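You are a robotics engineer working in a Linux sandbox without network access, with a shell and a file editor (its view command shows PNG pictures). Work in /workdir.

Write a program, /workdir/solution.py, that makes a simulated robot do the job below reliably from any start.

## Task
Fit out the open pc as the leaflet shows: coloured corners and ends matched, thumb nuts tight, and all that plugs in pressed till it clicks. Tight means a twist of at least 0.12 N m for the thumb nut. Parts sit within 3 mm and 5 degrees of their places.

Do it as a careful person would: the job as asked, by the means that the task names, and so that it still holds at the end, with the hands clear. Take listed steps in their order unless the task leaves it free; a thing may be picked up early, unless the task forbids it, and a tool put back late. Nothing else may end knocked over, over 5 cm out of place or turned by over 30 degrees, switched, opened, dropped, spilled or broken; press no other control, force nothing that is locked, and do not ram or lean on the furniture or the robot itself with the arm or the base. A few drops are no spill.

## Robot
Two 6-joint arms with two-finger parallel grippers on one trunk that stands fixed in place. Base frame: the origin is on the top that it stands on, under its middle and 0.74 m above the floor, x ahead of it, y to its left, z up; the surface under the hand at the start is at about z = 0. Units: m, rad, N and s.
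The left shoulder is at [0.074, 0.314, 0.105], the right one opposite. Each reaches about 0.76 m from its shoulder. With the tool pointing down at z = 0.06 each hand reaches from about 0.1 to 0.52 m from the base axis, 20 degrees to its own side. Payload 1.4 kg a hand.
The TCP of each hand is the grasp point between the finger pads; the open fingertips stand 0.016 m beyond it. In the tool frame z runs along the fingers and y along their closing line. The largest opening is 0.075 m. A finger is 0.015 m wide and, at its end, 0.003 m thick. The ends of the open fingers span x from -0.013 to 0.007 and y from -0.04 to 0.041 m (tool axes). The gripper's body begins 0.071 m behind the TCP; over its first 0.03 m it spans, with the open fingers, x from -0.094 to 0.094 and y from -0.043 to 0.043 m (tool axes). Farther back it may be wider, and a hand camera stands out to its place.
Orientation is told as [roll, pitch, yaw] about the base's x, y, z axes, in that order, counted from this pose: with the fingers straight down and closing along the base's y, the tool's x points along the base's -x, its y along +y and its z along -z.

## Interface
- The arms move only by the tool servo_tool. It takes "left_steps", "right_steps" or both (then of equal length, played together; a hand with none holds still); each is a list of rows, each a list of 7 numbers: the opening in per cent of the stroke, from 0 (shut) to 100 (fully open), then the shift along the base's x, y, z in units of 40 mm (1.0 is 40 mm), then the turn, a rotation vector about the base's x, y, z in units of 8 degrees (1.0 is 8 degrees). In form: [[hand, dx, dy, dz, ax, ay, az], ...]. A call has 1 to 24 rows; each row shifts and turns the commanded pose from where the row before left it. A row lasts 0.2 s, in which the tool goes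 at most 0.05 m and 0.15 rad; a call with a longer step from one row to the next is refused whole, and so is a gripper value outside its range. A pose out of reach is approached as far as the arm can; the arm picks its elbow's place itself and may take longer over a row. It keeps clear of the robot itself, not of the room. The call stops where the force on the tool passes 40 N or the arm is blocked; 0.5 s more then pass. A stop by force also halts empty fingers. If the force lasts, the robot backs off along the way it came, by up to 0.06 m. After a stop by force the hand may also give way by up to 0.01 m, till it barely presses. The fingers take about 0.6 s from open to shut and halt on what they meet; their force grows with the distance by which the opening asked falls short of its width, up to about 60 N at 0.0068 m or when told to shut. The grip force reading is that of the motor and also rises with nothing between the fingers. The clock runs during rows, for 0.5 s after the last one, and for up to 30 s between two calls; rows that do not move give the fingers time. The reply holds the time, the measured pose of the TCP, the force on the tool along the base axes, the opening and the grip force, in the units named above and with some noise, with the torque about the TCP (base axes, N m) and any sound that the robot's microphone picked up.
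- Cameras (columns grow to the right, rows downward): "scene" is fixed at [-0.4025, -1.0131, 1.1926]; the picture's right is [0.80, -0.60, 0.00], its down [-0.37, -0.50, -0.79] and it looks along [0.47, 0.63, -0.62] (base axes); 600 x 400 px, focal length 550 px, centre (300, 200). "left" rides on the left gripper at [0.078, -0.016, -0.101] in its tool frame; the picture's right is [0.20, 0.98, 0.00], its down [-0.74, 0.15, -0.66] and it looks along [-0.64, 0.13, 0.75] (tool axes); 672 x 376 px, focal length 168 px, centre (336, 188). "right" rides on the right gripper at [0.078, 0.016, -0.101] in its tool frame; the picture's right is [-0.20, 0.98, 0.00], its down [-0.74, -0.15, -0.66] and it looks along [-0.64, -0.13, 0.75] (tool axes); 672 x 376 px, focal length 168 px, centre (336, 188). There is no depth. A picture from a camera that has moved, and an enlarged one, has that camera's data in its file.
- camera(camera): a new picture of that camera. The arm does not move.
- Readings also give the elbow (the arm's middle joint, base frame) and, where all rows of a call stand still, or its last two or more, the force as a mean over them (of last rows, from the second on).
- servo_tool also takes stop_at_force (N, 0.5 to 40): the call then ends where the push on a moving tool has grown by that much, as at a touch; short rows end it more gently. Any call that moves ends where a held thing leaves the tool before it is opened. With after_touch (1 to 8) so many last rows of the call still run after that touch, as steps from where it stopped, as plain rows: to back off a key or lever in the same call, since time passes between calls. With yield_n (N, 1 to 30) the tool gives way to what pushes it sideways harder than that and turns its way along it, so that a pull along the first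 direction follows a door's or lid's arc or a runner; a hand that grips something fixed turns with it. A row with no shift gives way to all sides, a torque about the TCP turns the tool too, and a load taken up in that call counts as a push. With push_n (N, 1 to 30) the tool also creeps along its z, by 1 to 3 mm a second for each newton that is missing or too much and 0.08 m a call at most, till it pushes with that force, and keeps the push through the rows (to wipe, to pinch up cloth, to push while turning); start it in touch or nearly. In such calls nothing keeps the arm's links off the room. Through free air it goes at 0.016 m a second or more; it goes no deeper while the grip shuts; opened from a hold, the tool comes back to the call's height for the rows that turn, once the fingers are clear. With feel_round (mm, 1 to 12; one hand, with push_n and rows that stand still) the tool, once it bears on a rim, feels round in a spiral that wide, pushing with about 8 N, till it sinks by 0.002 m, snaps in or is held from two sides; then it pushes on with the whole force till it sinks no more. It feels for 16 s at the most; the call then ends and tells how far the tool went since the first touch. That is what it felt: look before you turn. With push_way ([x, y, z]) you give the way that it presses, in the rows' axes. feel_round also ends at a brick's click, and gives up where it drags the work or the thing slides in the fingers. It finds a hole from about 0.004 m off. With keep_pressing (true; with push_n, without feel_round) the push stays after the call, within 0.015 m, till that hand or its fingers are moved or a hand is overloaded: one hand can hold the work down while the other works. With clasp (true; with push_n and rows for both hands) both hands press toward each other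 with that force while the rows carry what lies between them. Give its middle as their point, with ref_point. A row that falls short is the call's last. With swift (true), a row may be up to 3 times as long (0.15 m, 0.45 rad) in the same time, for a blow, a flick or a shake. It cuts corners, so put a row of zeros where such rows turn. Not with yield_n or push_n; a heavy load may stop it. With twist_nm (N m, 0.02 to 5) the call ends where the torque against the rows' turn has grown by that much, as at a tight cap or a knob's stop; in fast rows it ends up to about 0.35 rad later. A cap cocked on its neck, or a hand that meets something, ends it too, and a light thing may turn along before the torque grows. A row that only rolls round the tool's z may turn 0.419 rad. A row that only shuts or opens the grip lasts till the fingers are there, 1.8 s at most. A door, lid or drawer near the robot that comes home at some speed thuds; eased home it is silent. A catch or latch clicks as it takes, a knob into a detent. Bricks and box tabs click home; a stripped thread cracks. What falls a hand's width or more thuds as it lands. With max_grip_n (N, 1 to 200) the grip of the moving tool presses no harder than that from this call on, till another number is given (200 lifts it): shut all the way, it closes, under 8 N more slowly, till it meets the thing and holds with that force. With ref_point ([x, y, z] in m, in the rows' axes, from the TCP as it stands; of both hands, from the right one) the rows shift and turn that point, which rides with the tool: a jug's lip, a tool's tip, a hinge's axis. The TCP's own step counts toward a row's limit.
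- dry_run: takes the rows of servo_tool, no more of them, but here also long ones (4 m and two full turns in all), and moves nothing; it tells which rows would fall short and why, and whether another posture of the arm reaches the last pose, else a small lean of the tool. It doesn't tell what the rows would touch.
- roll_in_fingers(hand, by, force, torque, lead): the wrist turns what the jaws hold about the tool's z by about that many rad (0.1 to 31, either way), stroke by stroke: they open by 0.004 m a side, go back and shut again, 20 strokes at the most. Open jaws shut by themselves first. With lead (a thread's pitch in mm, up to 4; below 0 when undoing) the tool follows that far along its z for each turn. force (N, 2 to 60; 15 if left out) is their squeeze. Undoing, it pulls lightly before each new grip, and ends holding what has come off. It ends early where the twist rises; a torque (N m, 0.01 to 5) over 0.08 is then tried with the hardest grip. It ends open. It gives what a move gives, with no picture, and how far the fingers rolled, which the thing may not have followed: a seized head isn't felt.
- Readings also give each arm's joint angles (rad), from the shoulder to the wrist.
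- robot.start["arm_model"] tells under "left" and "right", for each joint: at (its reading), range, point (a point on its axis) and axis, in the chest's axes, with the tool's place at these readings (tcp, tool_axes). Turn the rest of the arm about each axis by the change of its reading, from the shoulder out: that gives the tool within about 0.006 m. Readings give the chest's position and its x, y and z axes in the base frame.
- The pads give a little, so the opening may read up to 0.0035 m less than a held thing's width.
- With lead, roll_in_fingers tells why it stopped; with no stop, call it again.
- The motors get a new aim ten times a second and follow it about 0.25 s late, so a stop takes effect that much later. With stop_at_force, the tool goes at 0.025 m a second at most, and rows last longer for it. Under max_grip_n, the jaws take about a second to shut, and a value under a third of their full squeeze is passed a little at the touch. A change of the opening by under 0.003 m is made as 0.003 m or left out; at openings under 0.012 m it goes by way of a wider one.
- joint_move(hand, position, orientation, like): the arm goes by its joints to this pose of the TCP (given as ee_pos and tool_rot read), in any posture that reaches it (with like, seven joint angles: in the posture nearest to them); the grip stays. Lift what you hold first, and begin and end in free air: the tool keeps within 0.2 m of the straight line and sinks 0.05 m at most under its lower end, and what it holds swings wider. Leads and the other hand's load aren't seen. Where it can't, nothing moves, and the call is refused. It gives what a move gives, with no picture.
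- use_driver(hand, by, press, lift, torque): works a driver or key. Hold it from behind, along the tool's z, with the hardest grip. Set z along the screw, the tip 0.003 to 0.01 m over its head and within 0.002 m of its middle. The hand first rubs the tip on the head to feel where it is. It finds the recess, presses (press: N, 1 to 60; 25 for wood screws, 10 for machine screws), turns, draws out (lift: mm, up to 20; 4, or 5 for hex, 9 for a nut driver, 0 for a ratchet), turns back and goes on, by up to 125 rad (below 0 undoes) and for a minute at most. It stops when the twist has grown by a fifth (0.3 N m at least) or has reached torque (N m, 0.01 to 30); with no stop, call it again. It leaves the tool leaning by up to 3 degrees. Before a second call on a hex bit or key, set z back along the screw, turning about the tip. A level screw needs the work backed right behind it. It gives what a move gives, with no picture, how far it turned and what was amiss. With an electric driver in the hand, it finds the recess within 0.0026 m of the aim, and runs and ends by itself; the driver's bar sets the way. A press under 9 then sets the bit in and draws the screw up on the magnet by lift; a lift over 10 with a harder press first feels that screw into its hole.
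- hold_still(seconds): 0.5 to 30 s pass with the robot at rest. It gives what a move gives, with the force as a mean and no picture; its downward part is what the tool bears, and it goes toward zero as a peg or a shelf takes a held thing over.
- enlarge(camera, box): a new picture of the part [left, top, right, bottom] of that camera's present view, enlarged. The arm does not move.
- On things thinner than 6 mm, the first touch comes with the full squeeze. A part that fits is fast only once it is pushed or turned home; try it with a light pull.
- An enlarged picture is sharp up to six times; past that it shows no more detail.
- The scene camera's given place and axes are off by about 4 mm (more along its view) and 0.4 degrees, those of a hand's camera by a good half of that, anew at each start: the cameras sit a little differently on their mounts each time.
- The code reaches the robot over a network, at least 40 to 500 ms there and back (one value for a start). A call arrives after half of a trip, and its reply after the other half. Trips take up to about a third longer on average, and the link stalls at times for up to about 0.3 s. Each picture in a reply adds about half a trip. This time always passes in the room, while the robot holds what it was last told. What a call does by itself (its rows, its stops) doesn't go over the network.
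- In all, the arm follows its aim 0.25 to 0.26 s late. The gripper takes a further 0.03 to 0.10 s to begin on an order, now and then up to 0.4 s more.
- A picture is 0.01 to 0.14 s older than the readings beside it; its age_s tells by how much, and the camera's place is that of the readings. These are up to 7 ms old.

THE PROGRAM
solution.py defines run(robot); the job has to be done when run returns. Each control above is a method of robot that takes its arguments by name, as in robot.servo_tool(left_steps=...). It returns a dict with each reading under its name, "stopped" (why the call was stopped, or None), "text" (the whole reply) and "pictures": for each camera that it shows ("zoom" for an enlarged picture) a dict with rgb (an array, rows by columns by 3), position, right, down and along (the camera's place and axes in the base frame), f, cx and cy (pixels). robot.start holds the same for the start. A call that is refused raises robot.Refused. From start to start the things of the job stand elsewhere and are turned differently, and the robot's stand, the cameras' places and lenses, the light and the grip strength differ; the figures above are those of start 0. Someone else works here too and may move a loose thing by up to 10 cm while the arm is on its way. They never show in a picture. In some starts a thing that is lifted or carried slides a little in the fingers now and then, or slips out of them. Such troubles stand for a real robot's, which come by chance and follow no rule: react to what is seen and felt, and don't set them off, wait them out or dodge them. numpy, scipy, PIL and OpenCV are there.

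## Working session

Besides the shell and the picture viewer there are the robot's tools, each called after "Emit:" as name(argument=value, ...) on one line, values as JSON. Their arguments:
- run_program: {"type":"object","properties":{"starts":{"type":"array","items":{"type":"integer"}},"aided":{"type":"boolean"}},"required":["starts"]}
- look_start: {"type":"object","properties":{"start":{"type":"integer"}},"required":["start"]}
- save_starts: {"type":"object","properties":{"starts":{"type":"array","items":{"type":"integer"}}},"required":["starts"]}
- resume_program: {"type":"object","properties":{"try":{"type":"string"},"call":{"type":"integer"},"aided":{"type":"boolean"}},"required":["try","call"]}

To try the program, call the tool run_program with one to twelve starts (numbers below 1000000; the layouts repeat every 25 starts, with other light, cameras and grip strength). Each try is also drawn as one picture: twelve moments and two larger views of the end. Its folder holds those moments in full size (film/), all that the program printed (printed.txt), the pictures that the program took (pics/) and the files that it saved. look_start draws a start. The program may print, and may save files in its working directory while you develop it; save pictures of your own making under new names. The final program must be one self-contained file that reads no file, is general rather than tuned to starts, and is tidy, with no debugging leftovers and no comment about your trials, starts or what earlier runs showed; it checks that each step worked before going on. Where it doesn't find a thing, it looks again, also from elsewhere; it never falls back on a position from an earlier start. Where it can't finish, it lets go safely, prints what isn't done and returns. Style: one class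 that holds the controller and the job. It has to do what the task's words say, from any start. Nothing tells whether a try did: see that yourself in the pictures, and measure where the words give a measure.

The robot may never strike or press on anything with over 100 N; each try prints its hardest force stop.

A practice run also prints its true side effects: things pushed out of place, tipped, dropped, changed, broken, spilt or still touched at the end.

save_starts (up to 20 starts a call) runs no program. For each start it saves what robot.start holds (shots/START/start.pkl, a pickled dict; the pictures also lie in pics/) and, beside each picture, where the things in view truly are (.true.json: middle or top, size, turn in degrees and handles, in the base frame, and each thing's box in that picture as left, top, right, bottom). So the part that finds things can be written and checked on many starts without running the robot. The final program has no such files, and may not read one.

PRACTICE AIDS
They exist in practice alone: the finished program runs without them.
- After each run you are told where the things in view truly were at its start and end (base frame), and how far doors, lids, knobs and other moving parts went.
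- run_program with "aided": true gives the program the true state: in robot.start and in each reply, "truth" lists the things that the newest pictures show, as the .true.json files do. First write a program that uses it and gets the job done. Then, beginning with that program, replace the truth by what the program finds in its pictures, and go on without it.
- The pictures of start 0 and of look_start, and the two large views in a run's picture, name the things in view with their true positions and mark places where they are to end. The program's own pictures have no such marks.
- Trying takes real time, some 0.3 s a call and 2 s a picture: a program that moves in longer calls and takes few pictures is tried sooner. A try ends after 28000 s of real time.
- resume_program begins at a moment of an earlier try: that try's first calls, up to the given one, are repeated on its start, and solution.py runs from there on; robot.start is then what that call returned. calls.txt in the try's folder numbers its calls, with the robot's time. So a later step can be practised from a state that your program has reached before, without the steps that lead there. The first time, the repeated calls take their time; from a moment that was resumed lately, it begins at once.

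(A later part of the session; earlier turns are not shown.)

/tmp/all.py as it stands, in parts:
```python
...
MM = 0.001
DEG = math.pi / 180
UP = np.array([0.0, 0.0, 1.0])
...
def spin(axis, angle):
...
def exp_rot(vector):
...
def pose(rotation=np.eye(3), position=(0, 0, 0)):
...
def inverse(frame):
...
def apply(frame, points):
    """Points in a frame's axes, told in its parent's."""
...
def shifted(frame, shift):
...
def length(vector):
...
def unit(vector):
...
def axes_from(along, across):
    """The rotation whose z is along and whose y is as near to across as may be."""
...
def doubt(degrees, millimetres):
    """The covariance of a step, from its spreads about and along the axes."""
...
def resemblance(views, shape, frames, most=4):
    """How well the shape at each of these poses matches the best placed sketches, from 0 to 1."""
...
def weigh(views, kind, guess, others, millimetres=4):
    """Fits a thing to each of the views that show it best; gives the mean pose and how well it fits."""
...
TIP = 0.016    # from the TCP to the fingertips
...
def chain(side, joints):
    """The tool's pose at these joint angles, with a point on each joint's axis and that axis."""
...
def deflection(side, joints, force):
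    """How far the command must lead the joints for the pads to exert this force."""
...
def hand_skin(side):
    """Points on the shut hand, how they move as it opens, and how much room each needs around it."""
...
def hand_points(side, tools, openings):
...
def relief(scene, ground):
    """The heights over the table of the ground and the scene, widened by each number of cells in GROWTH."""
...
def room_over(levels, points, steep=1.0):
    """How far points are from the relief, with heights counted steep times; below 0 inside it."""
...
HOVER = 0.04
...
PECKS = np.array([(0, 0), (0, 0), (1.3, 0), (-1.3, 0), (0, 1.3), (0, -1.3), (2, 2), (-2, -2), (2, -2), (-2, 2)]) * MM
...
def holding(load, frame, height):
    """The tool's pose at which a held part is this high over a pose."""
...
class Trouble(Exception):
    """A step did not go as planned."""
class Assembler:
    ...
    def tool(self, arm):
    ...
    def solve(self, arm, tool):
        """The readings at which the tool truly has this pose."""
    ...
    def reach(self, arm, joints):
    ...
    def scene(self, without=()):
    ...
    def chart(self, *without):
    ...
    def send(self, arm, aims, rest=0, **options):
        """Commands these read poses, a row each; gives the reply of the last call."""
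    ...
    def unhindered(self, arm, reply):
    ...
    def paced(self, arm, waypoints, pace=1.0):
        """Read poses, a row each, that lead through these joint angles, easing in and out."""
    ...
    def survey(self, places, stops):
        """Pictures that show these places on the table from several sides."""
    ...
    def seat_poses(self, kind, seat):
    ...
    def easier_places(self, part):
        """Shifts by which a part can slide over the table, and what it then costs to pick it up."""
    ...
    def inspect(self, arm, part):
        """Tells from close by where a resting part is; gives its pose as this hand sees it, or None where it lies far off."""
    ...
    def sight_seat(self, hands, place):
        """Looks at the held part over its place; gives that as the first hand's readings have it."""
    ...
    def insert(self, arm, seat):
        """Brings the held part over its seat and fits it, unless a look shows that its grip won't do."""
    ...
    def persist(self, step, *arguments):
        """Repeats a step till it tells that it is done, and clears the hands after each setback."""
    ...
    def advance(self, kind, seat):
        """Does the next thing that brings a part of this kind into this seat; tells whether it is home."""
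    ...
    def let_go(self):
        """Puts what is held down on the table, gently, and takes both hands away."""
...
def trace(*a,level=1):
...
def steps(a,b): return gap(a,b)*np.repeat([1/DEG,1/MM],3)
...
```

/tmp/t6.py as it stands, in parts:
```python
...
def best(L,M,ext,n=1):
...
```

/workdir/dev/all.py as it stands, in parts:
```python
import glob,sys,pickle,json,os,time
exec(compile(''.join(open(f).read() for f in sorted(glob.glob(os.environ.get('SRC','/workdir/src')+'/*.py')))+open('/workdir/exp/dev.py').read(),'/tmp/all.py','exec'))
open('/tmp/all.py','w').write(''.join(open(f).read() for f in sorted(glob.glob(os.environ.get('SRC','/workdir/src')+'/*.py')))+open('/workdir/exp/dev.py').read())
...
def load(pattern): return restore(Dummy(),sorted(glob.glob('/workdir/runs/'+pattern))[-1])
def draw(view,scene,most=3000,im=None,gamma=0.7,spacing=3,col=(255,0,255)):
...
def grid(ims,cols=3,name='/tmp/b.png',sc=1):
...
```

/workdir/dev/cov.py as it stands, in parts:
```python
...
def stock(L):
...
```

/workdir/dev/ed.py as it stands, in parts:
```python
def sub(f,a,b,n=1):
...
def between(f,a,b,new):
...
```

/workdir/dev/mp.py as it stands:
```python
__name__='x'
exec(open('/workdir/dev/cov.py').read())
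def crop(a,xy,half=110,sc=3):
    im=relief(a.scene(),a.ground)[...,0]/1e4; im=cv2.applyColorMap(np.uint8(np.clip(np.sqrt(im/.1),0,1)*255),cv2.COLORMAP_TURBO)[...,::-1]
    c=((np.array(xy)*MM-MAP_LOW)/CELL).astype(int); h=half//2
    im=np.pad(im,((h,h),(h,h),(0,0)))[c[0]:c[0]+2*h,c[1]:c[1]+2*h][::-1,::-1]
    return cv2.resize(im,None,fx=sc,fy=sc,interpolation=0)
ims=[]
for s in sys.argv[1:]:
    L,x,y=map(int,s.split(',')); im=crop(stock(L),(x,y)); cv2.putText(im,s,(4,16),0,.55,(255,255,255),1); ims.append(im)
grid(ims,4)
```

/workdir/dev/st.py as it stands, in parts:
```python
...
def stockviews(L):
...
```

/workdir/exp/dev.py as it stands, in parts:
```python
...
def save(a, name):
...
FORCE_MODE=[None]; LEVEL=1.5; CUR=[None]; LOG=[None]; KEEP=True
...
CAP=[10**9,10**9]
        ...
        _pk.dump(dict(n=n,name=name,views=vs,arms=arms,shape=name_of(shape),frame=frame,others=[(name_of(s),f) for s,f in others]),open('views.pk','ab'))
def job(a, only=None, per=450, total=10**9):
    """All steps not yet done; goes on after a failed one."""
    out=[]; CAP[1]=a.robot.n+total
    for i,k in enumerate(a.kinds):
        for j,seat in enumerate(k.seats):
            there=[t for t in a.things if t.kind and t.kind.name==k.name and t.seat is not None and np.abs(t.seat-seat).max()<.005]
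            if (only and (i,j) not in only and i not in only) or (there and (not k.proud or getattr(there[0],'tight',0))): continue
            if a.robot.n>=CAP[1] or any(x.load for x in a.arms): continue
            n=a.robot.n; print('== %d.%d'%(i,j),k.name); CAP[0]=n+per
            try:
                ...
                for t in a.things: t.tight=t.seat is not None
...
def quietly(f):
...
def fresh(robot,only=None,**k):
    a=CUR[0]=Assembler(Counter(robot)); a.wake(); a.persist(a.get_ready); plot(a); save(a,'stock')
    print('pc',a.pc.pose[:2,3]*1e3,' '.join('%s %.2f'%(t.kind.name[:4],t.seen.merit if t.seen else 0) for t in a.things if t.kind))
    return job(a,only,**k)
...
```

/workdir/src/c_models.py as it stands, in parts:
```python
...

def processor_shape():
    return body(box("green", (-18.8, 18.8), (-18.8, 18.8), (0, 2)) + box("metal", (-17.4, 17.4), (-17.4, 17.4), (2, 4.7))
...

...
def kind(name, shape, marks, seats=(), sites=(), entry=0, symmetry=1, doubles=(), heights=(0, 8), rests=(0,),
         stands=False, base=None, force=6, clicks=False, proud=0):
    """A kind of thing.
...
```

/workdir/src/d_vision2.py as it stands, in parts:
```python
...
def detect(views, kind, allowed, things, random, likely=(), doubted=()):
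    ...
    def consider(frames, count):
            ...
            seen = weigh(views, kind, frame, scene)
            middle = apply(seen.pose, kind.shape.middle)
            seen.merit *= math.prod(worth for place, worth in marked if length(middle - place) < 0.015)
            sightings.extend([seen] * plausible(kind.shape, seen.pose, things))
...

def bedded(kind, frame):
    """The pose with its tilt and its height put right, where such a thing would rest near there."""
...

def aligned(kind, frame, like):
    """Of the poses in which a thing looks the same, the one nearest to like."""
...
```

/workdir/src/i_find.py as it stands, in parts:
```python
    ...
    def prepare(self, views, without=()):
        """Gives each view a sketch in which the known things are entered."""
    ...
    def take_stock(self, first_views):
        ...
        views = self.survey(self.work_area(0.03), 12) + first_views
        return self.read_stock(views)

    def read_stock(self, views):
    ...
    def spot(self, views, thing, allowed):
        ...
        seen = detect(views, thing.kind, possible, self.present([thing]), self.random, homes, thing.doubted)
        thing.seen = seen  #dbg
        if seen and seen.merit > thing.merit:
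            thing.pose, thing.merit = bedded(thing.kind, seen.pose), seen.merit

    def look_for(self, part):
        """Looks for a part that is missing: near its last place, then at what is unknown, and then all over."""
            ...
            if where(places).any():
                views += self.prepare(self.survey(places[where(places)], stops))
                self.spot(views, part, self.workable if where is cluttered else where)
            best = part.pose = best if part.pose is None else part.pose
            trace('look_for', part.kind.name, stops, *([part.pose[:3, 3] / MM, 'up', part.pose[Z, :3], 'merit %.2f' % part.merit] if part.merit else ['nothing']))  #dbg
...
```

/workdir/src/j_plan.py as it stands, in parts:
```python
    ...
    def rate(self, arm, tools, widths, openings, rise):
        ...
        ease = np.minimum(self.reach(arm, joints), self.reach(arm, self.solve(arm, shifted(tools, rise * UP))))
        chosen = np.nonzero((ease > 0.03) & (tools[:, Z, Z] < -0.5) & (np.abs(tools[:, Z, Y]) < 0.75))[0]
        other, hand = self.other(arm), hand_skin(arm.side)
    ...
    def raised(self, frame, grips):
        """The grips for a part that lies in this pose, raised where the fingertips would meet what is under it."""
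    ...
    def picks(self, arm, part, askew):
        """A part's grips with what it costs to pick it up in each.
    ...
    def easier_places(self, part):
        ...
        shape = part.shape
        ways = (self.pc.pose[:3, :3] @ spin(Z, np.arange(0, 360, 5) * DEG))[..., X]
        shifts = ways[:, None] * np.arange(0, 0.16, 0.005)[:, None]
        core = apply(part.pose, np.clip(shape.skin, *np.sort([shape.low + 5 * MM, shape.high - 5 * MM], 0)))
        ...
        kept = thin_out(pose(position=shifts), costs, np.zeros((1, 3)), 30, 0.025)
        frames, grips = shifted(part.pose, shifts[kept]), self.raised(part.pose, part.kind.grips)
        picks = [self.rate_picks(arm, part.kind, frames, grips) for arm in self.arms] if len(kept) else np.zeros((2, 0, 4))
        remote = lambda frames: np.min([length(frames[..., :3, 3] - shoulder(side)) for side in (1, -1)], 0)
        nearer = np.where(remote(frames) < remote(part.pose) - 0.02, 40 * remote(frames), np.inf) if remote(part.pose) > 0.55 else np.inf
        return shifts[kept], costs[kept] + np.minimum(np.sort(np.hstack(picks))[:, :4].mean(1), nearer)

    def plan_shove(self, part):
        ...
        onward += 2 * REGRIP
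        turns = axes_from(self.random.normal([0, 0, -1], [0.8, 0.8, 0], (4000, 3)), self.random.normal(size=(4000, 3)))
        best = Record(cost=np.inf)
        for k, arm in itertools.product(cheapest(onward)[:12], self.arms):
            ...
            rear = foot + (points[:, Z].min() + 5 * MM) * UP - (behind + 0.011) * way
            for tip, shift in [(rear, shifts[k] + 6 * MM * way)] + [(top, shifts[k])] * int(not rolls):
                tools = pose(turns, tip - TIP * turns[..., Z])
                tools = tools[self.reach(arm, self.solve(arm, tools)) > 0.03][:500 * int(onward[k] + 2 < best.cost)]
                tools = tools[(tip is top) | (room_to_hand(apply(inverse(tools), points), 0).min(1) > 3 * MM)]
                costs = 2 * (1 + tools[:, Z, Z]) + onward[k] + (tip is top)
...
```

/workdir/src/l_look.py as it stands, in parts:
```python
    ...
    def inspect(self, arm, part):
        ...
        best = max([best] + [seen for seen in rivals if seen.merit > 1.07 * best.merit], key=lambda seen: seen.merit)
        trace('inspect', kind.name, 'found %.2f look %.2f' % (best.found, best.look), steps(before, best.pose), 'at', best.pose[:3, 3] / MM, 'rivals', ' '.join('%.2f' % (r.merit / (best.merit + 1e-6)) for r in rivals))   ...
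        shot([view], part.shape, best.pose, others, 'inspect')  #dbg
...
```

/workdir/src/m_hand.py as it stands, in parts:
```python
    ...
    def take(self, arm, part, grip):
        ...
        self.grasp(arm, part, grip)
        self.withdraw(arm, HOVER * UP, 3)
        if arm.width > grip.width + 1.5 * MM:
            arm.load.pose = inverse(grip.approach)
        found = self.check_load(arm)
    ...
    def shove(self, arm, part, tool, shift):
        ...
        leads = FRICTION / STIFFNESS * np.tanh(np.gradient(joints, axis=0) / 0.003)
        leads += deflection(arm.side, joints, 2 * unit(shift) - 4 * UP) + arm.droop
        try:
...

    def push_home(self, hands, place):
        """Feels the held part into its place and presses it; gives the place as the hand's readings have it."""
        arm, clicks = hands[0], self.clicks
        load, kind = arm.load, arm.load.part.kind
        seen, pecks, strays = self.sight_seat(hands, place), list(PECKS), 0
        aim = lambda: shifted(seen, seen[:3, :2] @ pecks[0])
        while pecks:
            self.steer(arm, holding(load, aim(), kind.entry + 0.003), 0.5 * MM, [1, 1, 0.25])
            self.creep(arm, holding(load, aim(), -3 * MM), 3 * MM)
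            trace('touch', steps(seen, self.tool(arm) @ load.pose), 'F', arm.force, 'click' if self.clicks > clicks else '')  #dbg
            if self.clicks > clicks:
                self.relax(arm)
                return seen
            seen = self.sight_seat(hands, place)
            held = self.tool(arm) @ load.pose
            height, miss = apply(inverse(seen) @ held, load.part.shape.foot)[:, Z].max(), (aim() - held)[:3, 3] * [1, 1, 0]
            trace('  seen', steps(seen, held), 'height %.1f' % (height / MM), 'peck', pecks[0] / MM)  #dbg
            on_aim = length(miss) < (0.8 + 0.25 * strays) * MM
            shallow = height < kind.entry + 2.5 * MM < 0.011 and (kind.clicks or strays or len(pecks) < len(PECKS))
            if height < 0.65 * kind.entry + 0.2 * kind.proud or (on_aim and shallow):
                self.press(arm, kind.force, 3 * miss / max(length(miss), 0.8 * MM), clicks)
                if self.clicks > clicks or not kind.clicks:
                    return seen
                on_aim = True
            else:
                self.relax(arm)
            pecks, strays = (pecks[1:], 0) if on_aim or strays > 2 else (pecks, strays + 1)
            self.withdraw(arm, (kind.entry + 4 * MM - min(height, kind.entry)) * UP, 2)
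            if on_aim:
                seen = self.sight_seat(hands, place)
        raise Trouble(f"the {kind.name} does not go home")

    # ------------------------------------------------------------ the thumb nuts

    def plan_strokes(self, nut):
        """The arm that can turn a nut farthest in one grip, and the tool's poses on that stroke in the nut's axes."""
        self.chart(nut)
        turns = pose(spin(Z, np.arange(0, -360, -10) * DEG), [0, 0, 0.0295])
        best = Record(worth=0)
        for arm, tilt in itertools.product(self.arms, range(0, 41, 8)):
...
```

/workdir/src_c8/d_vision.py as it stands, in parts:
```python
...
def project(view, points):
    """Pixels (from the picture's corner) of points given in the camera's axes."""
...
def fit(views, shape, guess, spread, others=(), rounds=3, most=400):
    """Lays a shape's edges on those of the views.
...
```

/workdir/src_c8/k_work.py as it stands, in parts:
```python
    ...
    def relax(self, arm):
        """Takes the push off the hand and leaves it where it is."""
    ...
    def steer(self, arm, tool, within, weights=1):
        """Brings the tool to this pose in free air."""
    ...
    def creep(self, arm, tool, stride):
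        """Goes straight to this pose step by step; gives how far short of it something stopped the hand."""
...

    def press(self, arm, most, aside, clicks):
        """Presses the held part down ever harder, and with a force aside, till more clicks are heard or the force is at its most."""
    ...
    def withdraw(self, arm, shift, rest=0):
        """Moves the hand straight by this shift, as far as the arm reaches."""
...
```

```bash
cd /workdir && python3 - <<'EOF'
import sys; sys.path.insert(0,'dev')
from ed import *
sub('i_find.py',"        thing.seen = seen  #dbg\n","")
sub('/workdir/dev/st.py','t.seen.merit','t.merit',0)
sub('/workdir/exp/dev.py','t.seen.merit if t.seen else 0','t.merit',0)
sub('j_plan.py','''        return shifts[kept], costs[kept] + np.minimum(np.sort(np.hstack(picks))[:, :4].mean(1), nearer)
''','''        picks = np.sort(np.hstack(picks))[:, :4]
        return shifts[kept], costs[kept] + np.minimum(np.minimum(picks, picks[:, :1] + 4).mean(1), nearer)
''')
EOF
cat > /tmp/h.py <<'EOF'
__name__='x'
exec(open('/workdir/dev/st.py').read())
ims=[]
for L in (13,17,18,10):
    a,V=stockviews(L); b=load('x_start%d/state_*stock.pkl'%L); a.things=b.things
    t=[t for t in a.things if t.kind and t.kind.name=='processor'][0]; a.prepare(V,[t])
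    s=weigh(V,t.kind,t.pose,a.scene([t])); print(L,'found %.2f look %.2f'%(s.found,s.look))
    p=t.pose[:3,3]
    def sc(v):
        l=apply(inverse(v.pose),p); px=project(v,l[None])[0]
        return v.f/l[2]*(l[2]>0)*((px>25)&(px<v.size-25)).all()
    for v in sorted(V,key=lambda v:-sc(v))[:3]:
        f=fit([v],t.shape,t.pose,doubt(2,3),a.scene([t]),3,200); lk=resemblance([v.sketch],t.shape,f.pose[None])[0]
        px=project(v,apply(inverse(v.pose),p)[None])[0]; r=max(20,0.05*sc(v))
        im=cv2.resize(cv2.getRectSubPix(draw(v,[(t.shape,f.pose)],spacing=6),(int(2*r),int(2*r)),tuple(map(float,px))),(200,200))[::-1,::-1]
        im=np.ascontiguousarray(im); cv2.putText(im,'%d s%d f%.2f l%.2f'%(L,sc(v),f.found,lk),(3,14),0,.45,(255,255,0),1); ims.append(im)
grid(ims,6)
EOF
python3 /tmp/h.py; grep -n -A22 "^PAINT" src/b_solids.py | head -50; grep -n -A14 "^def likeness\|^def tones" src/d_vision.py; grep -h "inspect processor" runs/03[28]*/log.txt | cut -c1-60
```

```text
13 found 0.18 look 0.23
17 found 0.40 look 0.42
18 found 0.19 look 0.36
10 found 0.26 look 0.31
5:PAINTS = {
6-    "any": (0.0, 0.0, 0.0, 9.0, 9.0),
7-    "table": (-0.05, 0.0, 0.0, 0.4, 0.06),
8-    "black": (-1.45, 0.02, -0.01, 0.55, 0.18),
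9-    "slate": (-0.75, 0.0, 0.02, 0.42, 0.1),
10-    "finger": (-1.15, 0.02, -0.03, 0.5, 0.13),
11-    "metal": (-0.3, 0.04, 0.0, 0.75, 0.19),
12-    "white": (-0.15, 0.05, -0.05, 0.5, 0.15),
13-    "paper": (0.15, 0.022, -0.043, 0.3, 0.035),
14-    "green": (-0.9, -0.58, -0.36, 0.55, 0.3),
15-    "blue": (-1.0, -0.55, 0.6, 0.7, 0.3),
16-    "red": (-0.8, 0.9, -0.07, 0.6, 0.28),
17-    "purple": (-0.9, 0.37, 0.55, 0.6, 0.22),
18-    "yellow": (-0.4, 0.24, -1.2, 0.6, 0.38),
19-    "ochre": (-0.7, 0.19, -0.65, 0.5, 0.27),
20-    "pink": (-0.35, 0.32, 0.03, 0.55, 0.13),
21-}
22:PAINT_NAMES = list(PAINTS)
23:PAINT_TABLE = np.array(list(PAINTS.values()), np.float32)
24-
25-
26-def hull(paint, points):
27-    """A convex solid from its corners in mm: its planes and the edges between them."""
28-    points = np.asarray(points, float) * MM
29-    found = ConvexHull(points)
30-    planes, face = [], []
31-    for equation in found.equations:
32-        same = [i for i, p in enumerate(planes) if p[:3] @ equation[:3] > 1 - 1e-7]
33-        face.append(same[0] if same else len(planes))
34-        if not same:
35-            planes.append(equation)
36-    edges = [(*np.delete(found.simplices[i], k), face[i], face[j])
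37-             for i, near in enumerate(found.neighbors) for k, j in enumerate(near)
38-             if i < j and face[i] != face[j]]
39-    return Record(paint=PAINT_NAMES.index(paint), points=points, planes=np.array(planes),
40-                  edges=np.array(edges))
41-
42-
43-def box(paint, xs, ys, zs):
44-    return [hull(paint, list(itertools.product(xs, ys, zs)))]
45-
22:def tones(rgb, white):
23-    """Log brightness and log colour ratios, all zero for the table's own grey."""
24-    scaled = np.log(rgb / white.astype(np.float32) + 0.08) - np.float32(math.log(1.08))
25-    red, green, blue = scaled[..., 0], scaled[..., 1], scaled[..., 2]
26-    return np.stack([(red + green + blue) / 3, red - green, blue - green], -1)
27-
28-
29:def likeness(tone, paint):
30-    """How well tones match a paint, from 0 to 1."""
31-    spec = PAINT_TABLE[paint]
32-    off = ((tone[..., 0] - spec[..., 0]) / spec[..., 3]) ** 2
33-    off += ((tone[..., 1] - spec[..., 1]) ** 2 + (tone[..., 2] - spec[..., 2]) ** 2) / spec[..., 4] ** 2
34-    return 1 / (1 + (off / 3) ** 2)
35-
36-
37-def cast(view, scene, pixels):
38-    """What the pixels see of a scene, a list of (shape, its pose in the camera's axes)."""
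39-    direction = rays(view, pixels)
40-    count = len(direction)
41-    hit = Record(depth=np.full(count, np.inf), thing=np.full(count, -1), solid=np.full(count, -1),
42-                 paint=np.zeros(count, int), normal=np.zeros((count, 3)))
43-    for index, (shape, frame) in enumerate(scene):
[124] inspect processor found 0.36 look 0.45 [-0.8 -0.2 -0.3
[120] inspect processor found 0.43 look 0.52 [-0.7 -0.3 -0.5
[124] inspect processor found 0.42 look 0.51 [-0.6 -0.1  0.3
[123] inspect processor found 0.38 look 0.51 [-0.  -1.  -0.3
[124] inspect processor found 0.38 look 0.49 [ 0.1  0.  -0.3
[121] inspect processor found 0.40 look 0.51 [-0.  -0.5 -1.2
[122] inspect processor found 0.44 look 0.55 [-0.4 -0.6  0.2
[125] inspect processor found 0.44 look 0.54 [-0.6 -0.4 -0.1
[13] inspect processor found 0.51 look 0.59 [-0.3  0.1 -0.2 
[13] inspect processor found 0.61 look 0.54 [ 0.  -0.1  0.  
[16] inspect processor found 0.58 look 0.55 [-0.1 -0.1 -0.1 
```

View /tmp/b.png

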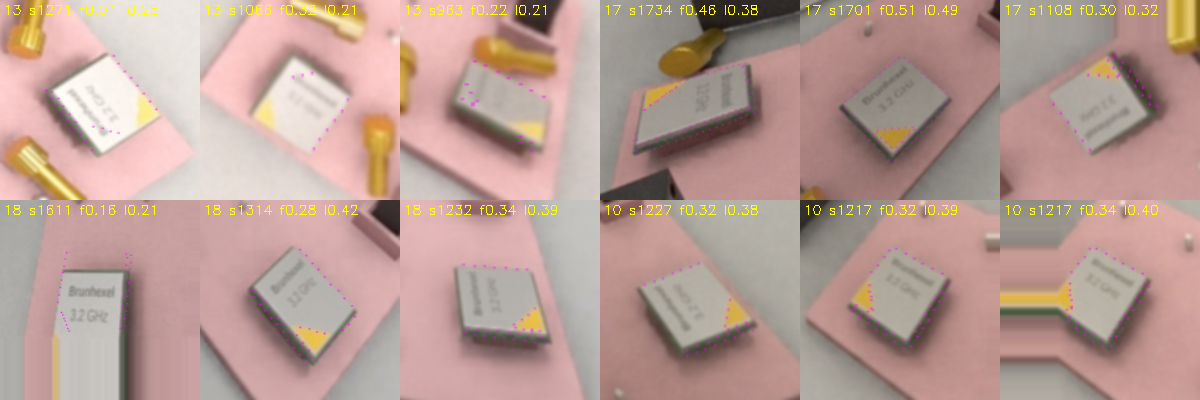

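```bash
cd /workdir && python3 - <<'EOF'
import sys; sys.path.insert(0,'dev')
from ed import *
sub('d_vision2.py','''            middle = apply(seen.pose, kind.shape.middle)
            seen.merit *=''','''            seen.pose = bedded(kind, seen.pose)
            middle = apply(seen.pose, kind.shape.middle)
            seen.merit *=''')
sub('i_find.py','thing.pose, thing.merit = bedded(thing.kind, seen.pose), seen.merit','thing.pose, thing.merit = seen.pose, seen.merit')
EOF
dev/cov.sh st "15 19 11 2 3 7 9" "18 13 14 12 10 16 17"; dev/cov.sh cov "2 7 10 11 13" "14 15 17 18 19"
```

```text
15 slo -1 | peg -52 t35
19 slo 10 | peg -89 | thumb 0.18 ok | thumb NONE | MISS thumb nut [515.  33.   8.] t38
11 slo 0 | peg -89 t26
2 slo -6 | peg -89 t25
3 slo 2 | peg -94 t30
7 slo 3 | peg -91 t28
9 slo 6 | peg -90 t27
18 slo 1 | peg -85 | small 0.16 ok | proce 0.19 ok | thumb 0.19 ok | thumb 0.15 ?[170. 294.  15.] | MISS thumb nut [498. 134.   8.] t43
13 slo -3 | peg -77 t32
14 slo -19 | peg -87 | thumb 0.19 ok t29
12 slo 0 | peg -91 t34
10 slo -9 | peg -89 t32
16 slo 1 | peg -90 t24
17 slo -6 | peg -91 t27
2 graphic(518,141) INF | shove 16 l z5 tilt12 [ 4. 46.] t0 t9
7 network(178,372) 14h askew13 | shove 10 l z16 tilt5 [-19.  23.] t1 | shove 11 l z5 tilt16 [24. -9.] t0 t7
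10 network(426,467) 16h askew11 | shove 10 l z15 tilt5 [45.  4.] t1 t7
11 thumb n(54,171) 14h askew13 | shove 11 l z5 tilt38 [-20. -17.] t4 | thumb n(661,104) INF | shove inf t15
13 graphic(511,145) INF | shove 19 l z20 tilt17 [  6. -14.] t0 t6
14 graphic(492,493) 15h askew4 | shove 12 l z5 tilt4 [-3. 76.] t1 t16
15 network(575,317) 14h askew9 | shove 12 l z14 tilt15 [ 2. 15.] t1 t9
17 thumb n(166,-426) 14h askew15 | shove 9 r z5 tilt1 [-44. -42.] t2 | disk dr(486,132) 14h | shove inf t11
18 thumb n(139,307) 15h askew19 | shove 10 l z13 tilt25 [38. 41.] t3 | thumb n(132,323) 19h askew29 | shove 10 l z5 tilt25 [28. 30.] t3 | shove 11 l z20 tilt8 [45. 40.] t1 t20
19 thumb n MISSING t4
```

```bash
cd /workdir && cat > /tmp/h.py <<'EOF'
__name__='x'
exec(open('/workdir/dev/cov.py').read())
def dbg(L,name,xy):
    self=a=stock(L); part=min((t for t in a.things if t.kind and t.kind.name.startswith(name) and t.pose is not None),key=lambda t:length(t.pose[:2,3]*1e3-xy))
    for t in a.things:
        if t.kind and t is not part and len(t.kind.seats) and t.kind.name in [k.name for k in a.kinds[:[k.name for k in a.kinds].index(part.kind.name)]]: t.pose=a.seat_poses(t.kind,t.kind.seats[0])[0]
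    shape=part.shape; self.chart(part)
    print(L,'leaflet in pc',steps(a.pc.pose,a.things[0].pose),'card',apply(inverse(a.pc.pose)@part.pose,shape.skin).min(0)*1e3,apply(inverse(a.pc.pose)@part.pose,shape.skin).max(0)*1e3)
    ways = (self.pc.pose[:3, :3] @ spin(Z, np.array([85,90,95,265,270,275]) * DEG))[..., X]
    shifts = ways[:, None] * np.arange(0, 0.16, 0.01)[:, None]
    core = apply(part.pose, np.clip(shape.skin, *np.sort([shape.low + 5 * MM, shape.high - 5 * MM], 0)))
    solid = cv2.morphologyEx(self.ground, cv2.MORPH_OPEN, np.ones((7, 7)))
    room = room_over(relief(self.scene([part]), solid), core + shifts[..., None, :], 9)
    print((room<0).sum(-1)[[1,4]])
    s,c=a.easier_places(part); print(np.c_[s[:,:2]*1e3,c].T)
dbg(2,'graph',(516,142)); dbg(13,'graph',(515,142)); dbg(11,'thumb',(661,104))
EOF
python3 /tmp/h.py;  python3 dev/mp.py 2,515,243 13,515,243 2,515,43 13,515,43
```

```text
2 leaflet in pc [  0.1  -0.1   0.3 182.3   1.8   0.2] card [110.3   3.    0. ] [175.1 136.7  18.1]
[[ 0  0  0  0  0  0  3  4  8 14 21 23 32 41 51 62]
 [ 0  0  0  0  0  0  0  0  0  0  0  0  0  0  0  0]]
[[   3.9    3.8    7.1    3.4    5.8    0.2   10.3    0.4]
 [ -14.5   14.5  -39.4   39.9  -64.7  -90.  -114.5 -140. ]
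 [   inf    inf    inf    7.3    inf    inf    inf    inf]]
13 leaflet in pc [  0.2   0.6   0.9 185.1   2.5   0.1] card [107.9  19.9   0. ] [174.8 154.4  27.4]
[[0 0 0 0 0 0 0 0 0 0 0 0 0 0 0 0]
 [0 0 0 0 0 0 0 0 0 0 0 0 0 0 0 0]]
[[   7.9    6.     8.     5.9    1.8    9.5   10.3    5.4   13.2   16.1    6.8    8.6]
 [  12.8  -13.8   39.2  -39.6   65.   -64.3   89.4  -89.8  114.2  139.1 -114.8 -144.7]
 [   inf    9.1    inf    inf    inf    inf    inf    inf    inf    inf    inf    inf]]
11 leaflet in pc [ -0.   -0.2   4.9 184.8 -20.6   0.1] card [ 273.2 -279.7    0. ] [ 312.9 -261.4   17.6]
[[ 0  0  0  0  0 43 58 58 58 58 58 58 58 58 58 58]
 [ 0  0  0  0  0  0  0  0  0  0  0  0  0  0  0  0]]
[[ 20.  -19.7   1.8   3.4 -28.2  30.7 -36.3  32.7   7.9  44.8 -48.3 -18.7 -49.7  37.4  58.9  62.8   0.1  74.7 -39.9 -64.  -70.4  22.1  65.2  88.6  84.6 -73.6  -8.1  54.6 -34.1  99.6]
 [  0.   -3.5 -19.9  19.7 -28.3 -25.7  16.9  23.  -44.3  -3.9 -13.  -51.7 -41.9 -53.2 -27.4  16.9 -70.   -6.4 -69.3  11.2 -25.8 -82.1 -54.5  15.8 -30.7 -51.7 -94.7 -77.7 -94.   -8.6]
 [  inf   inf   inf   inf   inf   inf  25.2   inf   inf   inf  25.2   inf  25.7   inf   inf   inf   inf   inf   2.9  24.6  24.9   inf   inf   inf   inf   4.7   inf   inf   inf   inf]]
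```

View /tmp/b.png

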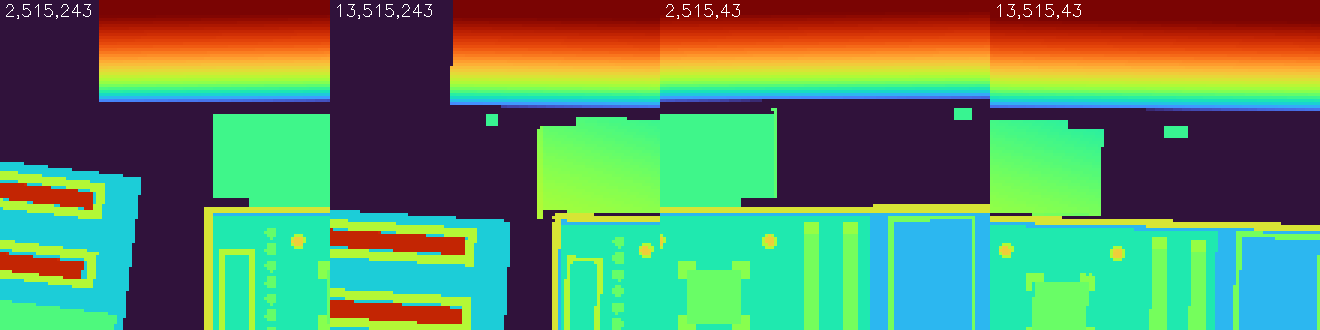

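```bash
cd /workdir && python3 - <<'EOF'
import sys; sys.path.insert(0,'dev')
from ed import *
sub('j_plan.py','''        shifts = ways[:, None] * np.arange(0, 0.16, 0.005)[:, None]''','''        shifts = ways[:, None] * np.r_[0:0.06:0.005, 0.06:0.28:0.01][:, None]''')
sub('j_plan.py','np.arange(0, 360, 5) * DEG))[..., X]','np.arange(0, 360, 2.5) * DEG))[..., X]')
sub('j_plan.py','''        frames, grips = shifted(part.pose, shifts[kept]), self.raised(part.pose, part.kind.grips)
''','''        flat = bedded(part.kind, part.pose, 45 * DEG)
        frames, grips = shifted(flat, shifts[kept]), self.raised(flat, part.kind.grips)
''')
between('d_vision2.py','def bedded(','def aligned','''def bedded(kind, frame, slant=2 * DEG):
    """The pose with its tilt, up to slant, and its height put right, where such a thing would rest near there."""
    if kind.round:
        frame, slant = frame @ pose(spin(Z, math.atan2(-frame[Z, Y], -frame[Z, X]))), max(slant, 12 * DEG)
    ups, middle = kind.rests[:, Z], apply(frame, kind.shape.middle)
    up = frame[:3, :3] @ ups[(ups @ frame[Z, :3]).argmax()]
    if not kind.leans or up[Z] > math.cos(slant):
        turn = exp_rot(unit(np.cross(up, UP)) * math.acos(min(up[Z], 1))) @ frame[:3, :3]
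        frame = pose(turn, middle - turn @ kind.shape.middle)
    lowest = apply(frame, kind.shape.bulk[0].points)[:, Z].min()
    rise = min(np.r_[0, kind.heights] * MM - lowest, key=abs)
    return shifted(frame, rise * UP) if lowest < 0 or abs(rise) < 4 * MM else frame


''')
EOF
cat >> /tmp/h.py <<'EOF'
a=self=stock(11); part=min((t for t in a.things if t.kind and t.kind.proud and t.pose is not None),key=lambda t:length(t.pose[:2,3]*1e3-(661,104)))
print(part.pose[:3,2],apply(part.pose,[0,0,.032])*1e3)
for t in a.things:
    if t.kind and t.kind.name in('processor','large heat sink'): t.pose=None
a.chart(part)
turns = axes_from(self.random.normal([0, 0, -1], [1.2, 1.2, 0], (40000, 3)), self.random.normal(size=(40000, 3)))
for tip in ([.661,.104,.013],[.650,.104,.017]):
  for arm in a.arms:
    tools=pose(turns,np.array(tip)-TIP*turns[...,Z]); j=a.solve(arm,tools); ok=a.reach(arm,j)>0.03; tools,j=tools[ok][:3000],j[ok][:3000]
    if ok.any():
        r=a.room(arm,j,0.); k=np.argsort(-r)[:3]; print(arm.name,ok.sum(),r[k]*1e3,np.round(tools[k,Z,Z],2).tolist(),np.round(tools[k,Z,Y],2).tolist(),(r>0).sum())
EOF
python3 /tmp/h.py | grep -v "^\[\[ *0\|^ \[ *0"
```

```text
2 leaflet in pc [  0.1  -0.1   0.3 182.3   1.8   0.2] card [110.3   3.    0. ] [175.1 136.7  18.1]
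[[   3.9    3.8    5.1    7.1    6.3    9.     6.     7.4    0.5    0.6    0.7    0.8]
 [ -14.5   14.5   39.7  -39.4  -69.7  -99.6 -129.9 -159.8 -190.  -220.  -250.  -280. ]
 [   inf    inf    7.3    inf    inf    inf    inf    inf    4.7    4.4    4.2    4.3]]
13 leaflet in pc [  0.2   0.6   0.9 185.1   2.5   0.1] card [107.9  19.9   0. ] [174.8 154.4  27.4]
[[   7.3    6.     2.8    5.9    5.    10.2    2.8   10.3    9.3    7.7   11.4   13.5    2.6   15.7    3.    17.8    3.5   -6.9   19.9]
 [  13.1  -13.8   39.9  -39.6   69.8  -69.2  100.   -99.5  129.7 -129.8  159.6  189.5 -160.   219.4 -190.   249.4 -220.  -249.9  279.3]
 [   7.3    inf    8.3    inf    7.1    7.9    7.7    8.8    6.1    inf    8.3    inf    inf    5.1    5.6    4.9    6.7    5.2    5. ]]
11 leaflet in pc [ -0.   -0.2   4.9 184.8 -20.6   0.1] card [ 273.2 -279.7    0. ] [ 312.9 -261.4   17.6]
[[-20.   15.9  15.3  -8.5  40.   12.1 -33.7  -9.6 -45.   36.9 -10.8 -36.5  48.7  69.9  45.1 -60.6  18.2  62.1 -33.7  -6.9 -60.7  41.7  87.9  86.9 -36.9 -86.5  13.2  86.7  70.8 -25.7]
 [ -0.  -12.2  12.9 -23.5   1.8 -38.1 -21.5  23.1   1.9 -25.8 -48.8 -47.7  25.5   3.2 -53.6 -35.1 -67.6 -32.2 -72.6 -79.7 -66.4 -79.8 -19.4  23.4  25.8 -50.1 -99.1 -49.9 -70.6 -96.6]
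 [  inf   inf   inf   inf   inf   inf  25.8   inf  25.1   inf   inf   inf   inf   inf   inf  25.3   inf   inf   4.3   inf   2.4   inf   inf   inf  25.6  24.9   inf   inf   inf   inf]]
[-1.   0.1  0.1] [648.4 106.5   8.9]
left 6150 [7.5 7.2 4.2] [-0.78, -0.78, -0.81] [0.43, 0.34, 0.53] 38
right 1884 [22.7 20.2 18.3] [-0.66, -0.64, -0.63] [0.75, 0.77, 0.77] 83
left 6542 [10.9 10.3  9. ] [-0.8, -0.78, -0.81] [0.26, 0.34, 0.33] 57
right 2287 [25.8 22.4 22.3] [-0.66, -0.6, -0.63] [0.74, 0.8, 0.77] 130
```

```bash
cd /workdir && python3 - <<'EOF'
import sys; sys.path.insert(0,'dev')
from ed import *
sub('j_plan.py','np.abs(tools[:, Z, Y]) < 0.75','np.abs(tools[:, Z, Y]) < 0.8')
sub('j_plan.py','''        turns = axes_from(self.random.normal([0, 0, -1], [0.8, 0.8, 0], (4000, 3)), self.random.normal(size=(4000, 3)))
''','''        turns = axes_from(self.random.normal([0, 0, -1], [0.8, 0.8, 0], (20000, 3)), self.random.normal(size=(20000, 3)))
        turns = turns[(hand_points(1, pose(turns, -TIP * turns[..., Z]), 0)[:, ::7, Z].min(1) > -0.008)]
''')
sub('j_plan.py','''            for tip, shift in [(rear, shifts[k] + 6 * MM * way)] + [(top, shifts[k])] * int(not rolls):
                tools = pose(turns, tip - TIP * turns[..., Z])
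                tools = tools[self.reach(arm, self.solve(arm, tools)) > 0.03][:500 * int(onward[k] + 2 < best.cost)]
''','''            for tip, shift in [(rear, shifts[k] + 6 * MM * way), (top, shifts[k])][:(2 - rolls) * (onward[k] + 2 < best.cost)]:
                tools = pose(turns, tip - TIP * turns[..., Z])
                tools = tools[self.reach(arm, self.solve(arm, tools)) > 0.03][:800]
''')
sub('j_plan.py','hand_points(1, pose(turns, -TIP * turns[..., Z]), 0)[:, ::7, Z].min(1) > -0.008)]','turns[:, Z] @ (hand_skin(1).points[::5] - TIP * UP).T).min(1) > -0.008]')
sub('j_plan.py','        turns = turns[(turns','        turns = turns[(turns')
# 2b: inside by touch; 3: stir
between('m_hand.py','    def push_home(','    # ------------------------------------------------------------ the thumb nuts','''    def push_home(self, hands, place):
        """Feels the held part into its place and presses it; gives the place as the hand's readings have it."""
        arm, clicks = hands[0], self.clicks
        load, kind = arm.load, arm.load.part.kind
        seen, pecks, strays = self.sight_seat(hands, place), list(PECKS), 0
        aim = lambda: shifted(seen, seen[:3, :2] @ pecks[0])
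        height = lambda: apply(inverse(seen) @ self.tool(arm) @ load.pose, load.part.shape.foot)[:, Z].max()
        deep = kind.entry > 0.01
        while pecks:
            self.steer(arm, holding(load, aim(), kind.entry + 0.003), 0.5 * MM, [1, 1, 0.25])
            self.creep(arm, holding(load, aim(), -3 * MM), 3 * MM)
            trace('touch', steps(seen, self.tool(arm) @ load.pose), 'F', arm.force, 'click' if self.clicks > clicks else '')  #dbg
            if deep and 0.5 * (kind.entry + kind.proud) < height() < kind.entry + 2.5 * MM:
                self.stir(arm)
                self.creep(arm, holding(load, aim(), -3 * MM), 3 * MM)
                trace('stirred', steps(seen, self.tool(arm) @ load.pose), 'F', arm.force, 'click' if self.clicks > clicks else '')  #dbg
            if self.clicks > clicks:
                self.relax(arm)
                return seen
            if not deep or height() > 0.4 * (kind.entry + kind.proud):
                seen = self.sight_seat(hands, place)
            rise, miss = height(), (aim() - self.tool(arm) @ load.pose)[:3, 3] * [1, 1, 0]
            trace('  seen', steps(seen, self.tool(arm) @ load.pose), 'height %.1f' % (rise / MM), 'peck', pecks[0] / MM)  #dbg
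            on_aim = length(miss) < (0.8 + 0.25 * strays) * MM
            shallow = not deep and rise < kind.entry + 2.5 * MM and (kind.clicks or strays or len(pecks) < len(PECKS))
            if rise < 0.65 * kind.entry + 0.2 * kind.proud or (on_aim and shallow):
                self.press(arm, kind.force, 3 * miss / max(length(miss), 0.8 * MM), clicks)
                if self.clicks > clicks or not kind.clicks:
                    return seen
                on_aim = True
            else:
                self.relax(arm)
            pecks, strays = (pecks[1:], 0) if on_aim or strays > 2 else (pecks, strays + 1)
            self.withdraw(arm, (kind.entry + 4 * MM - min(rise, kind.entry)) * UP, 2)
            if on_aim:
                seen = self.sight_seat(hands, place)
        raise Trouble(f"the {kind.name} does not go home")

''')
sub('k_work.py','    def press(self','''    def stir(self, arm):
        """Bears down lightly and pushes round in a widening circle, so that what rests on a rim may find its way in."""
        joints, turns = arm.joints, np.linspace(0, 1, 18)
        forces = spin(Z, 5 * math.pi * turns)[..., X] * np.interp(turns, [0, 0.1, 0.9, 1], [0, 3, 6, 0])[:, None] - 5 * UP
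        aims = joints + arm.droop + np.array([deflection(arm.side, joints, force) for force in forces])
        self.unhindered(arm, self.send(arm, np.r_[self.paced(arm, aims[:1]), chain(arm.side, aims[1:]).tool], 1))

    def press(self''')
EOF
grep -n "turns = turns" src/j_plan.py; dev/cov.sh cov "2 11" "13 14"; grep -h "^\[.*\] *touch\|  seen" runs/038_start{0,1,2,3}/log.txt | cut -c1-130 | head -40
```

```text
134:        turns = turns[(turns[:, Z] @ (hand_skin(1).points[::5] - TIP * UP).T).min(1) > -0.008]
2 graphic(518,141) INF | shove 14 l z16 tilt33 [   1. -250.] t1 t10
11 thumb n(54,171) 14h askew15 | shove 9 l z5 tilt16 [-25.  -8.] t5 | thumb n(661,104) INF | shove 35 r z13 tilt51 [-45.   2.] t1 t17
13 graphic(511,145) INF | shove 14 l z20 tilt7 [ 18. 249.] t1 t9
14 graphic(492,493) 15h askew4 | shove 12 l z5 tilt5 [-3. 76.] t1 t15
[48] touch [-0.  -0.1  0.2 -0.2  0.3 -0.8] F [-1.8  1.8  6.3] 
[50]   seen [ 0.1 -0.1  0.2 -0.1 -0.3  0.2] height 0.2 peck [0. 0.]
[98] touch [ 0.   0.1  0.1 -0.3  0.  -1.4] F [-1.9  2.1  7.5] 
[100]   seen [-0.   0.1  0.2 -0.6 -0.2  0. ] height 0.1 peck [0. 0.]
[150] touch [-0.1 -0.4  0.   0.6 -0.4  3.1] F [-3.7 -2.4  9.4] 
[152]   seen [-2.7  0.8  0.5  0.4 -0.4 14.3] height 14.6 peck [0. 0.]
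[173] touch [-0.4 -0.7  0.3  3.6 -1.8 15.5] F [-1.5  1.3 10.6] 
[175]   seen [-0.4 -0.9 -0.4  1.8 -5.  17.5] height 17.6 peck [0. 0.]
[189] touch [-0.3 -0.2 -0.   2.8 -2.3 17.5] F [-1.7 -0.9 11.8] 
[191]   seen [ 0.1  0.8  0.2  3.7 -1.6 14.9] height 15.0 peck [0. 0.]
[210] touch [-0.1 -0.4  0.2  1.2 -0.2 10.1] F [-4.  -0.9 10. ] 
[212]   seen [ 0.1 -0.4  0.4  0.4  0.1  4.9] height 4.9 peck [0. 0.]
[54] touch [-0.1 -0.1  0.1  0.5  0.1 -1.3] F [ 1.6 -0.2  6.2] 
[56]   seen [-0.1 -0.1  0.6  0.8  0.1  0.4] height 0.5 peck [0. 0.]
[110] touch [ 0.  -0.1  0.1  0.1  0.1 -1.3] F [0.4 0.9 6.5] 
[112]   seen [-0.  -0.3  0.2  1.2 -0.4 -0.1] height 0.1 peck [0. 0.]
[213] touch [ 0.1  0.3  0.1 -0.3  0.5  3.1] F [-3.8  4.1  6. ] 
[215]   seen [ 0.3  0.4  0.3 -0.1 -0.3  4.6] height 4.7 peck [0. 0.]
[46] touch [ 0.  -0.4 -0.   0.5  0.4 14.1] F [-4.3  0.8  6.8] 
[48]   seen [ 0.2 -0.4 -0.2  0.9  0.5 14.9] height 15.1 peck [0. 0.]
[72] touch [-0.3 -0.5 -0.1  2.2 -0.8 15.1] F [ 0.4 -0.9  8.5] 
[74]   seen [-0.1 -0.8  0.2  3.4 -0.3 15.7] height 16.1 peck [0. 0.]
[95] touch [-0.1 -0.3  0.   0.8 -0.4  1.1] F [-1.3  0.7  5.1] 
[97]   seen [ 0.3 -0.2  0.1  0.2 -0.   0.4] height 0.6 peck [0. 0.]
[67] touch [-0.1  0.1 -0.1  0.   0.4 -0.4] F [-0.7 -0.2  7.6] 
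[69]   seen [-0.5  0.2  0.   0.1 -0.8  0.1] height 0.2 peck [0. 0.]
[174] touch [ 0.   0.2 -0.1 -0.2  0.1 -1.2] F [-3.  -1.8  2.6] 
[176]   seen [ 0.4 -0.5 -0.5  0.3  0.3 -0.5] height 0.0 peck [0. 0.]
```

```bash
cd /workdir && python3 - <<'EOF'
import sys; sys.path.insert(0,'dev')
from ed import *
sub('k_work.py','aims = joints + arm.droop + np.array','aims = joints + np.array')
sub('m_hand.py','2 * unit(shift) - 4 * UP) + arm.droop','2 * unit(shift) - 4 * UP)')
sub('m_hand.py','''        self.withdraw(arm, HOVER * UP, 3)
        self.look_for(part, moved=True)
''','''        self.withdraw(arm, 1.5 * HOVER * UP, 3)
        self.inspect(arm, part)
''')
sub('i_find.py','''                views += self.prepare(self.survey(places[where(places)], stops))
''','''                views += self.prepare(self.survey(places[where(places)], stops))
                keep_views(self, views, part)  #dbg
''')
sub('i_find.py','''        return self.read_stock(views)
''','''        keep_views(self, views, None)  #dbg
        return self.read_stock(views)
''')
sub('/workdir/exp/dev.py','def job(a','''def keep_views(a,views,part):
    name='stockviews.pk' if part is None else 'lookviews_%04d_%d.pk'%(a.robot.n,[t is part for t in a.things].index(True))
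    _pk.dump([dict(rgb=cv2.imencode('.jpg',v.rgb,[1,93])[1],pose=v.pose,tool=v.tool,joints=v.joints,white=v.white,f=v.f,centre=v.centre,size=v.size,arm=v.arm.name,own=[f for s,f in v.own]) for v in views],open(name,'wb'))
    if part is not None: save(a,'look')
def pick_test(a,name,xy,total):
    parts=[t for t in a.things if t.kind and t.kind.name==name and t.pose is not None]; part=min(parts,key=lambda t:length(t.pose[:2,3]*1e3-xy))
    for t in parts:
        if t is not part: t.kind=Record(**{**vars(t.kind),'name':'spare'})
    CAP[0]=a.robot.n+total; print('== pick',name); k=part.kind
    try: a.persist(lambda: a.advance(k,k.seats[0]) or any(x.load for x in a.arms)); r='held'
    except (Trouble,Budget) as e: r=repr(e)
    CAP[0]=10**9
    return '%s %s at %d/%d; '%(name,r,a.robot.n,len(a.setbacks))
def job(a''')
EOF
cat > exp/t1.py <<'EOF'

def run(robot):
    def go():
        a=known(robot); L=a.start_no
        if L in (19,15,12): return fresh(robot,total=170)
        if L==14: FORCE_MODE[0]=False
        if L in (11,18,17):
            r=pick_test(a,'thumb nut',{11:(661,104),18:(132,323),17:(166,-426)}[L],200); a.let_go(); return r
        return job(a, {2:[8],13:[8],14:[8],10:[7,5],0:[0,1,(2,0)],1:[5,9]}[L], 280, 280)
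    quietly(go)
EOF
sed -i 's/if L in (19,15,12): return fresh(robot,total=170)/pass/; s/        a=known(robot); L=a.start_no/        L=which(robot)\n        if L in (19,15,12): return fresh(robot,total=170)\n        a=known(robot)/' exp/t1.py
python3 - <<'EOF'
import sys; sys.path.insert(0,'/workdir/dev')
from ed import *
between('/workdir/exp/dev.py','def known(robot)',"    f=sorted(_gl.glob('/workdir/runs/*_start%s",'''def which(robot):
    import json
    pos=np.array(robot.start['pictures']['scene']['position'])
    table=json.load(open('/workdir/dev/starts.json'))
    L=min(table,key=lambda k:length(np.array(table[k])-pos))
    return int(L) if length(np.array(table[L])-pos)<2e-4 else None
def known(robot):
    L=which(robot)
''')
EOF
cat exp/t1.py; ./mk.sh exp/t1.py
```

```text
def run(robot):
    def go():
        L=which(robot)
        if L in (19,15,12): return fresh(robot,total=170)
        a=known(robot)
        pass
        if L==14: FORCE_MODE[0]=False
        if L in (11,18,17):
            r=pick_test(a,'thumb nut',{11:(661,104),18:(132,323),17:(166,-426)}[L],200); a.let_go(); return r
        return job(a, {2:[8],13:[8],14:[8],10:[7,5],0:[0,1,(2,0)],1:[5,9]}[L], 280, 280)
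    quietly(go)
```

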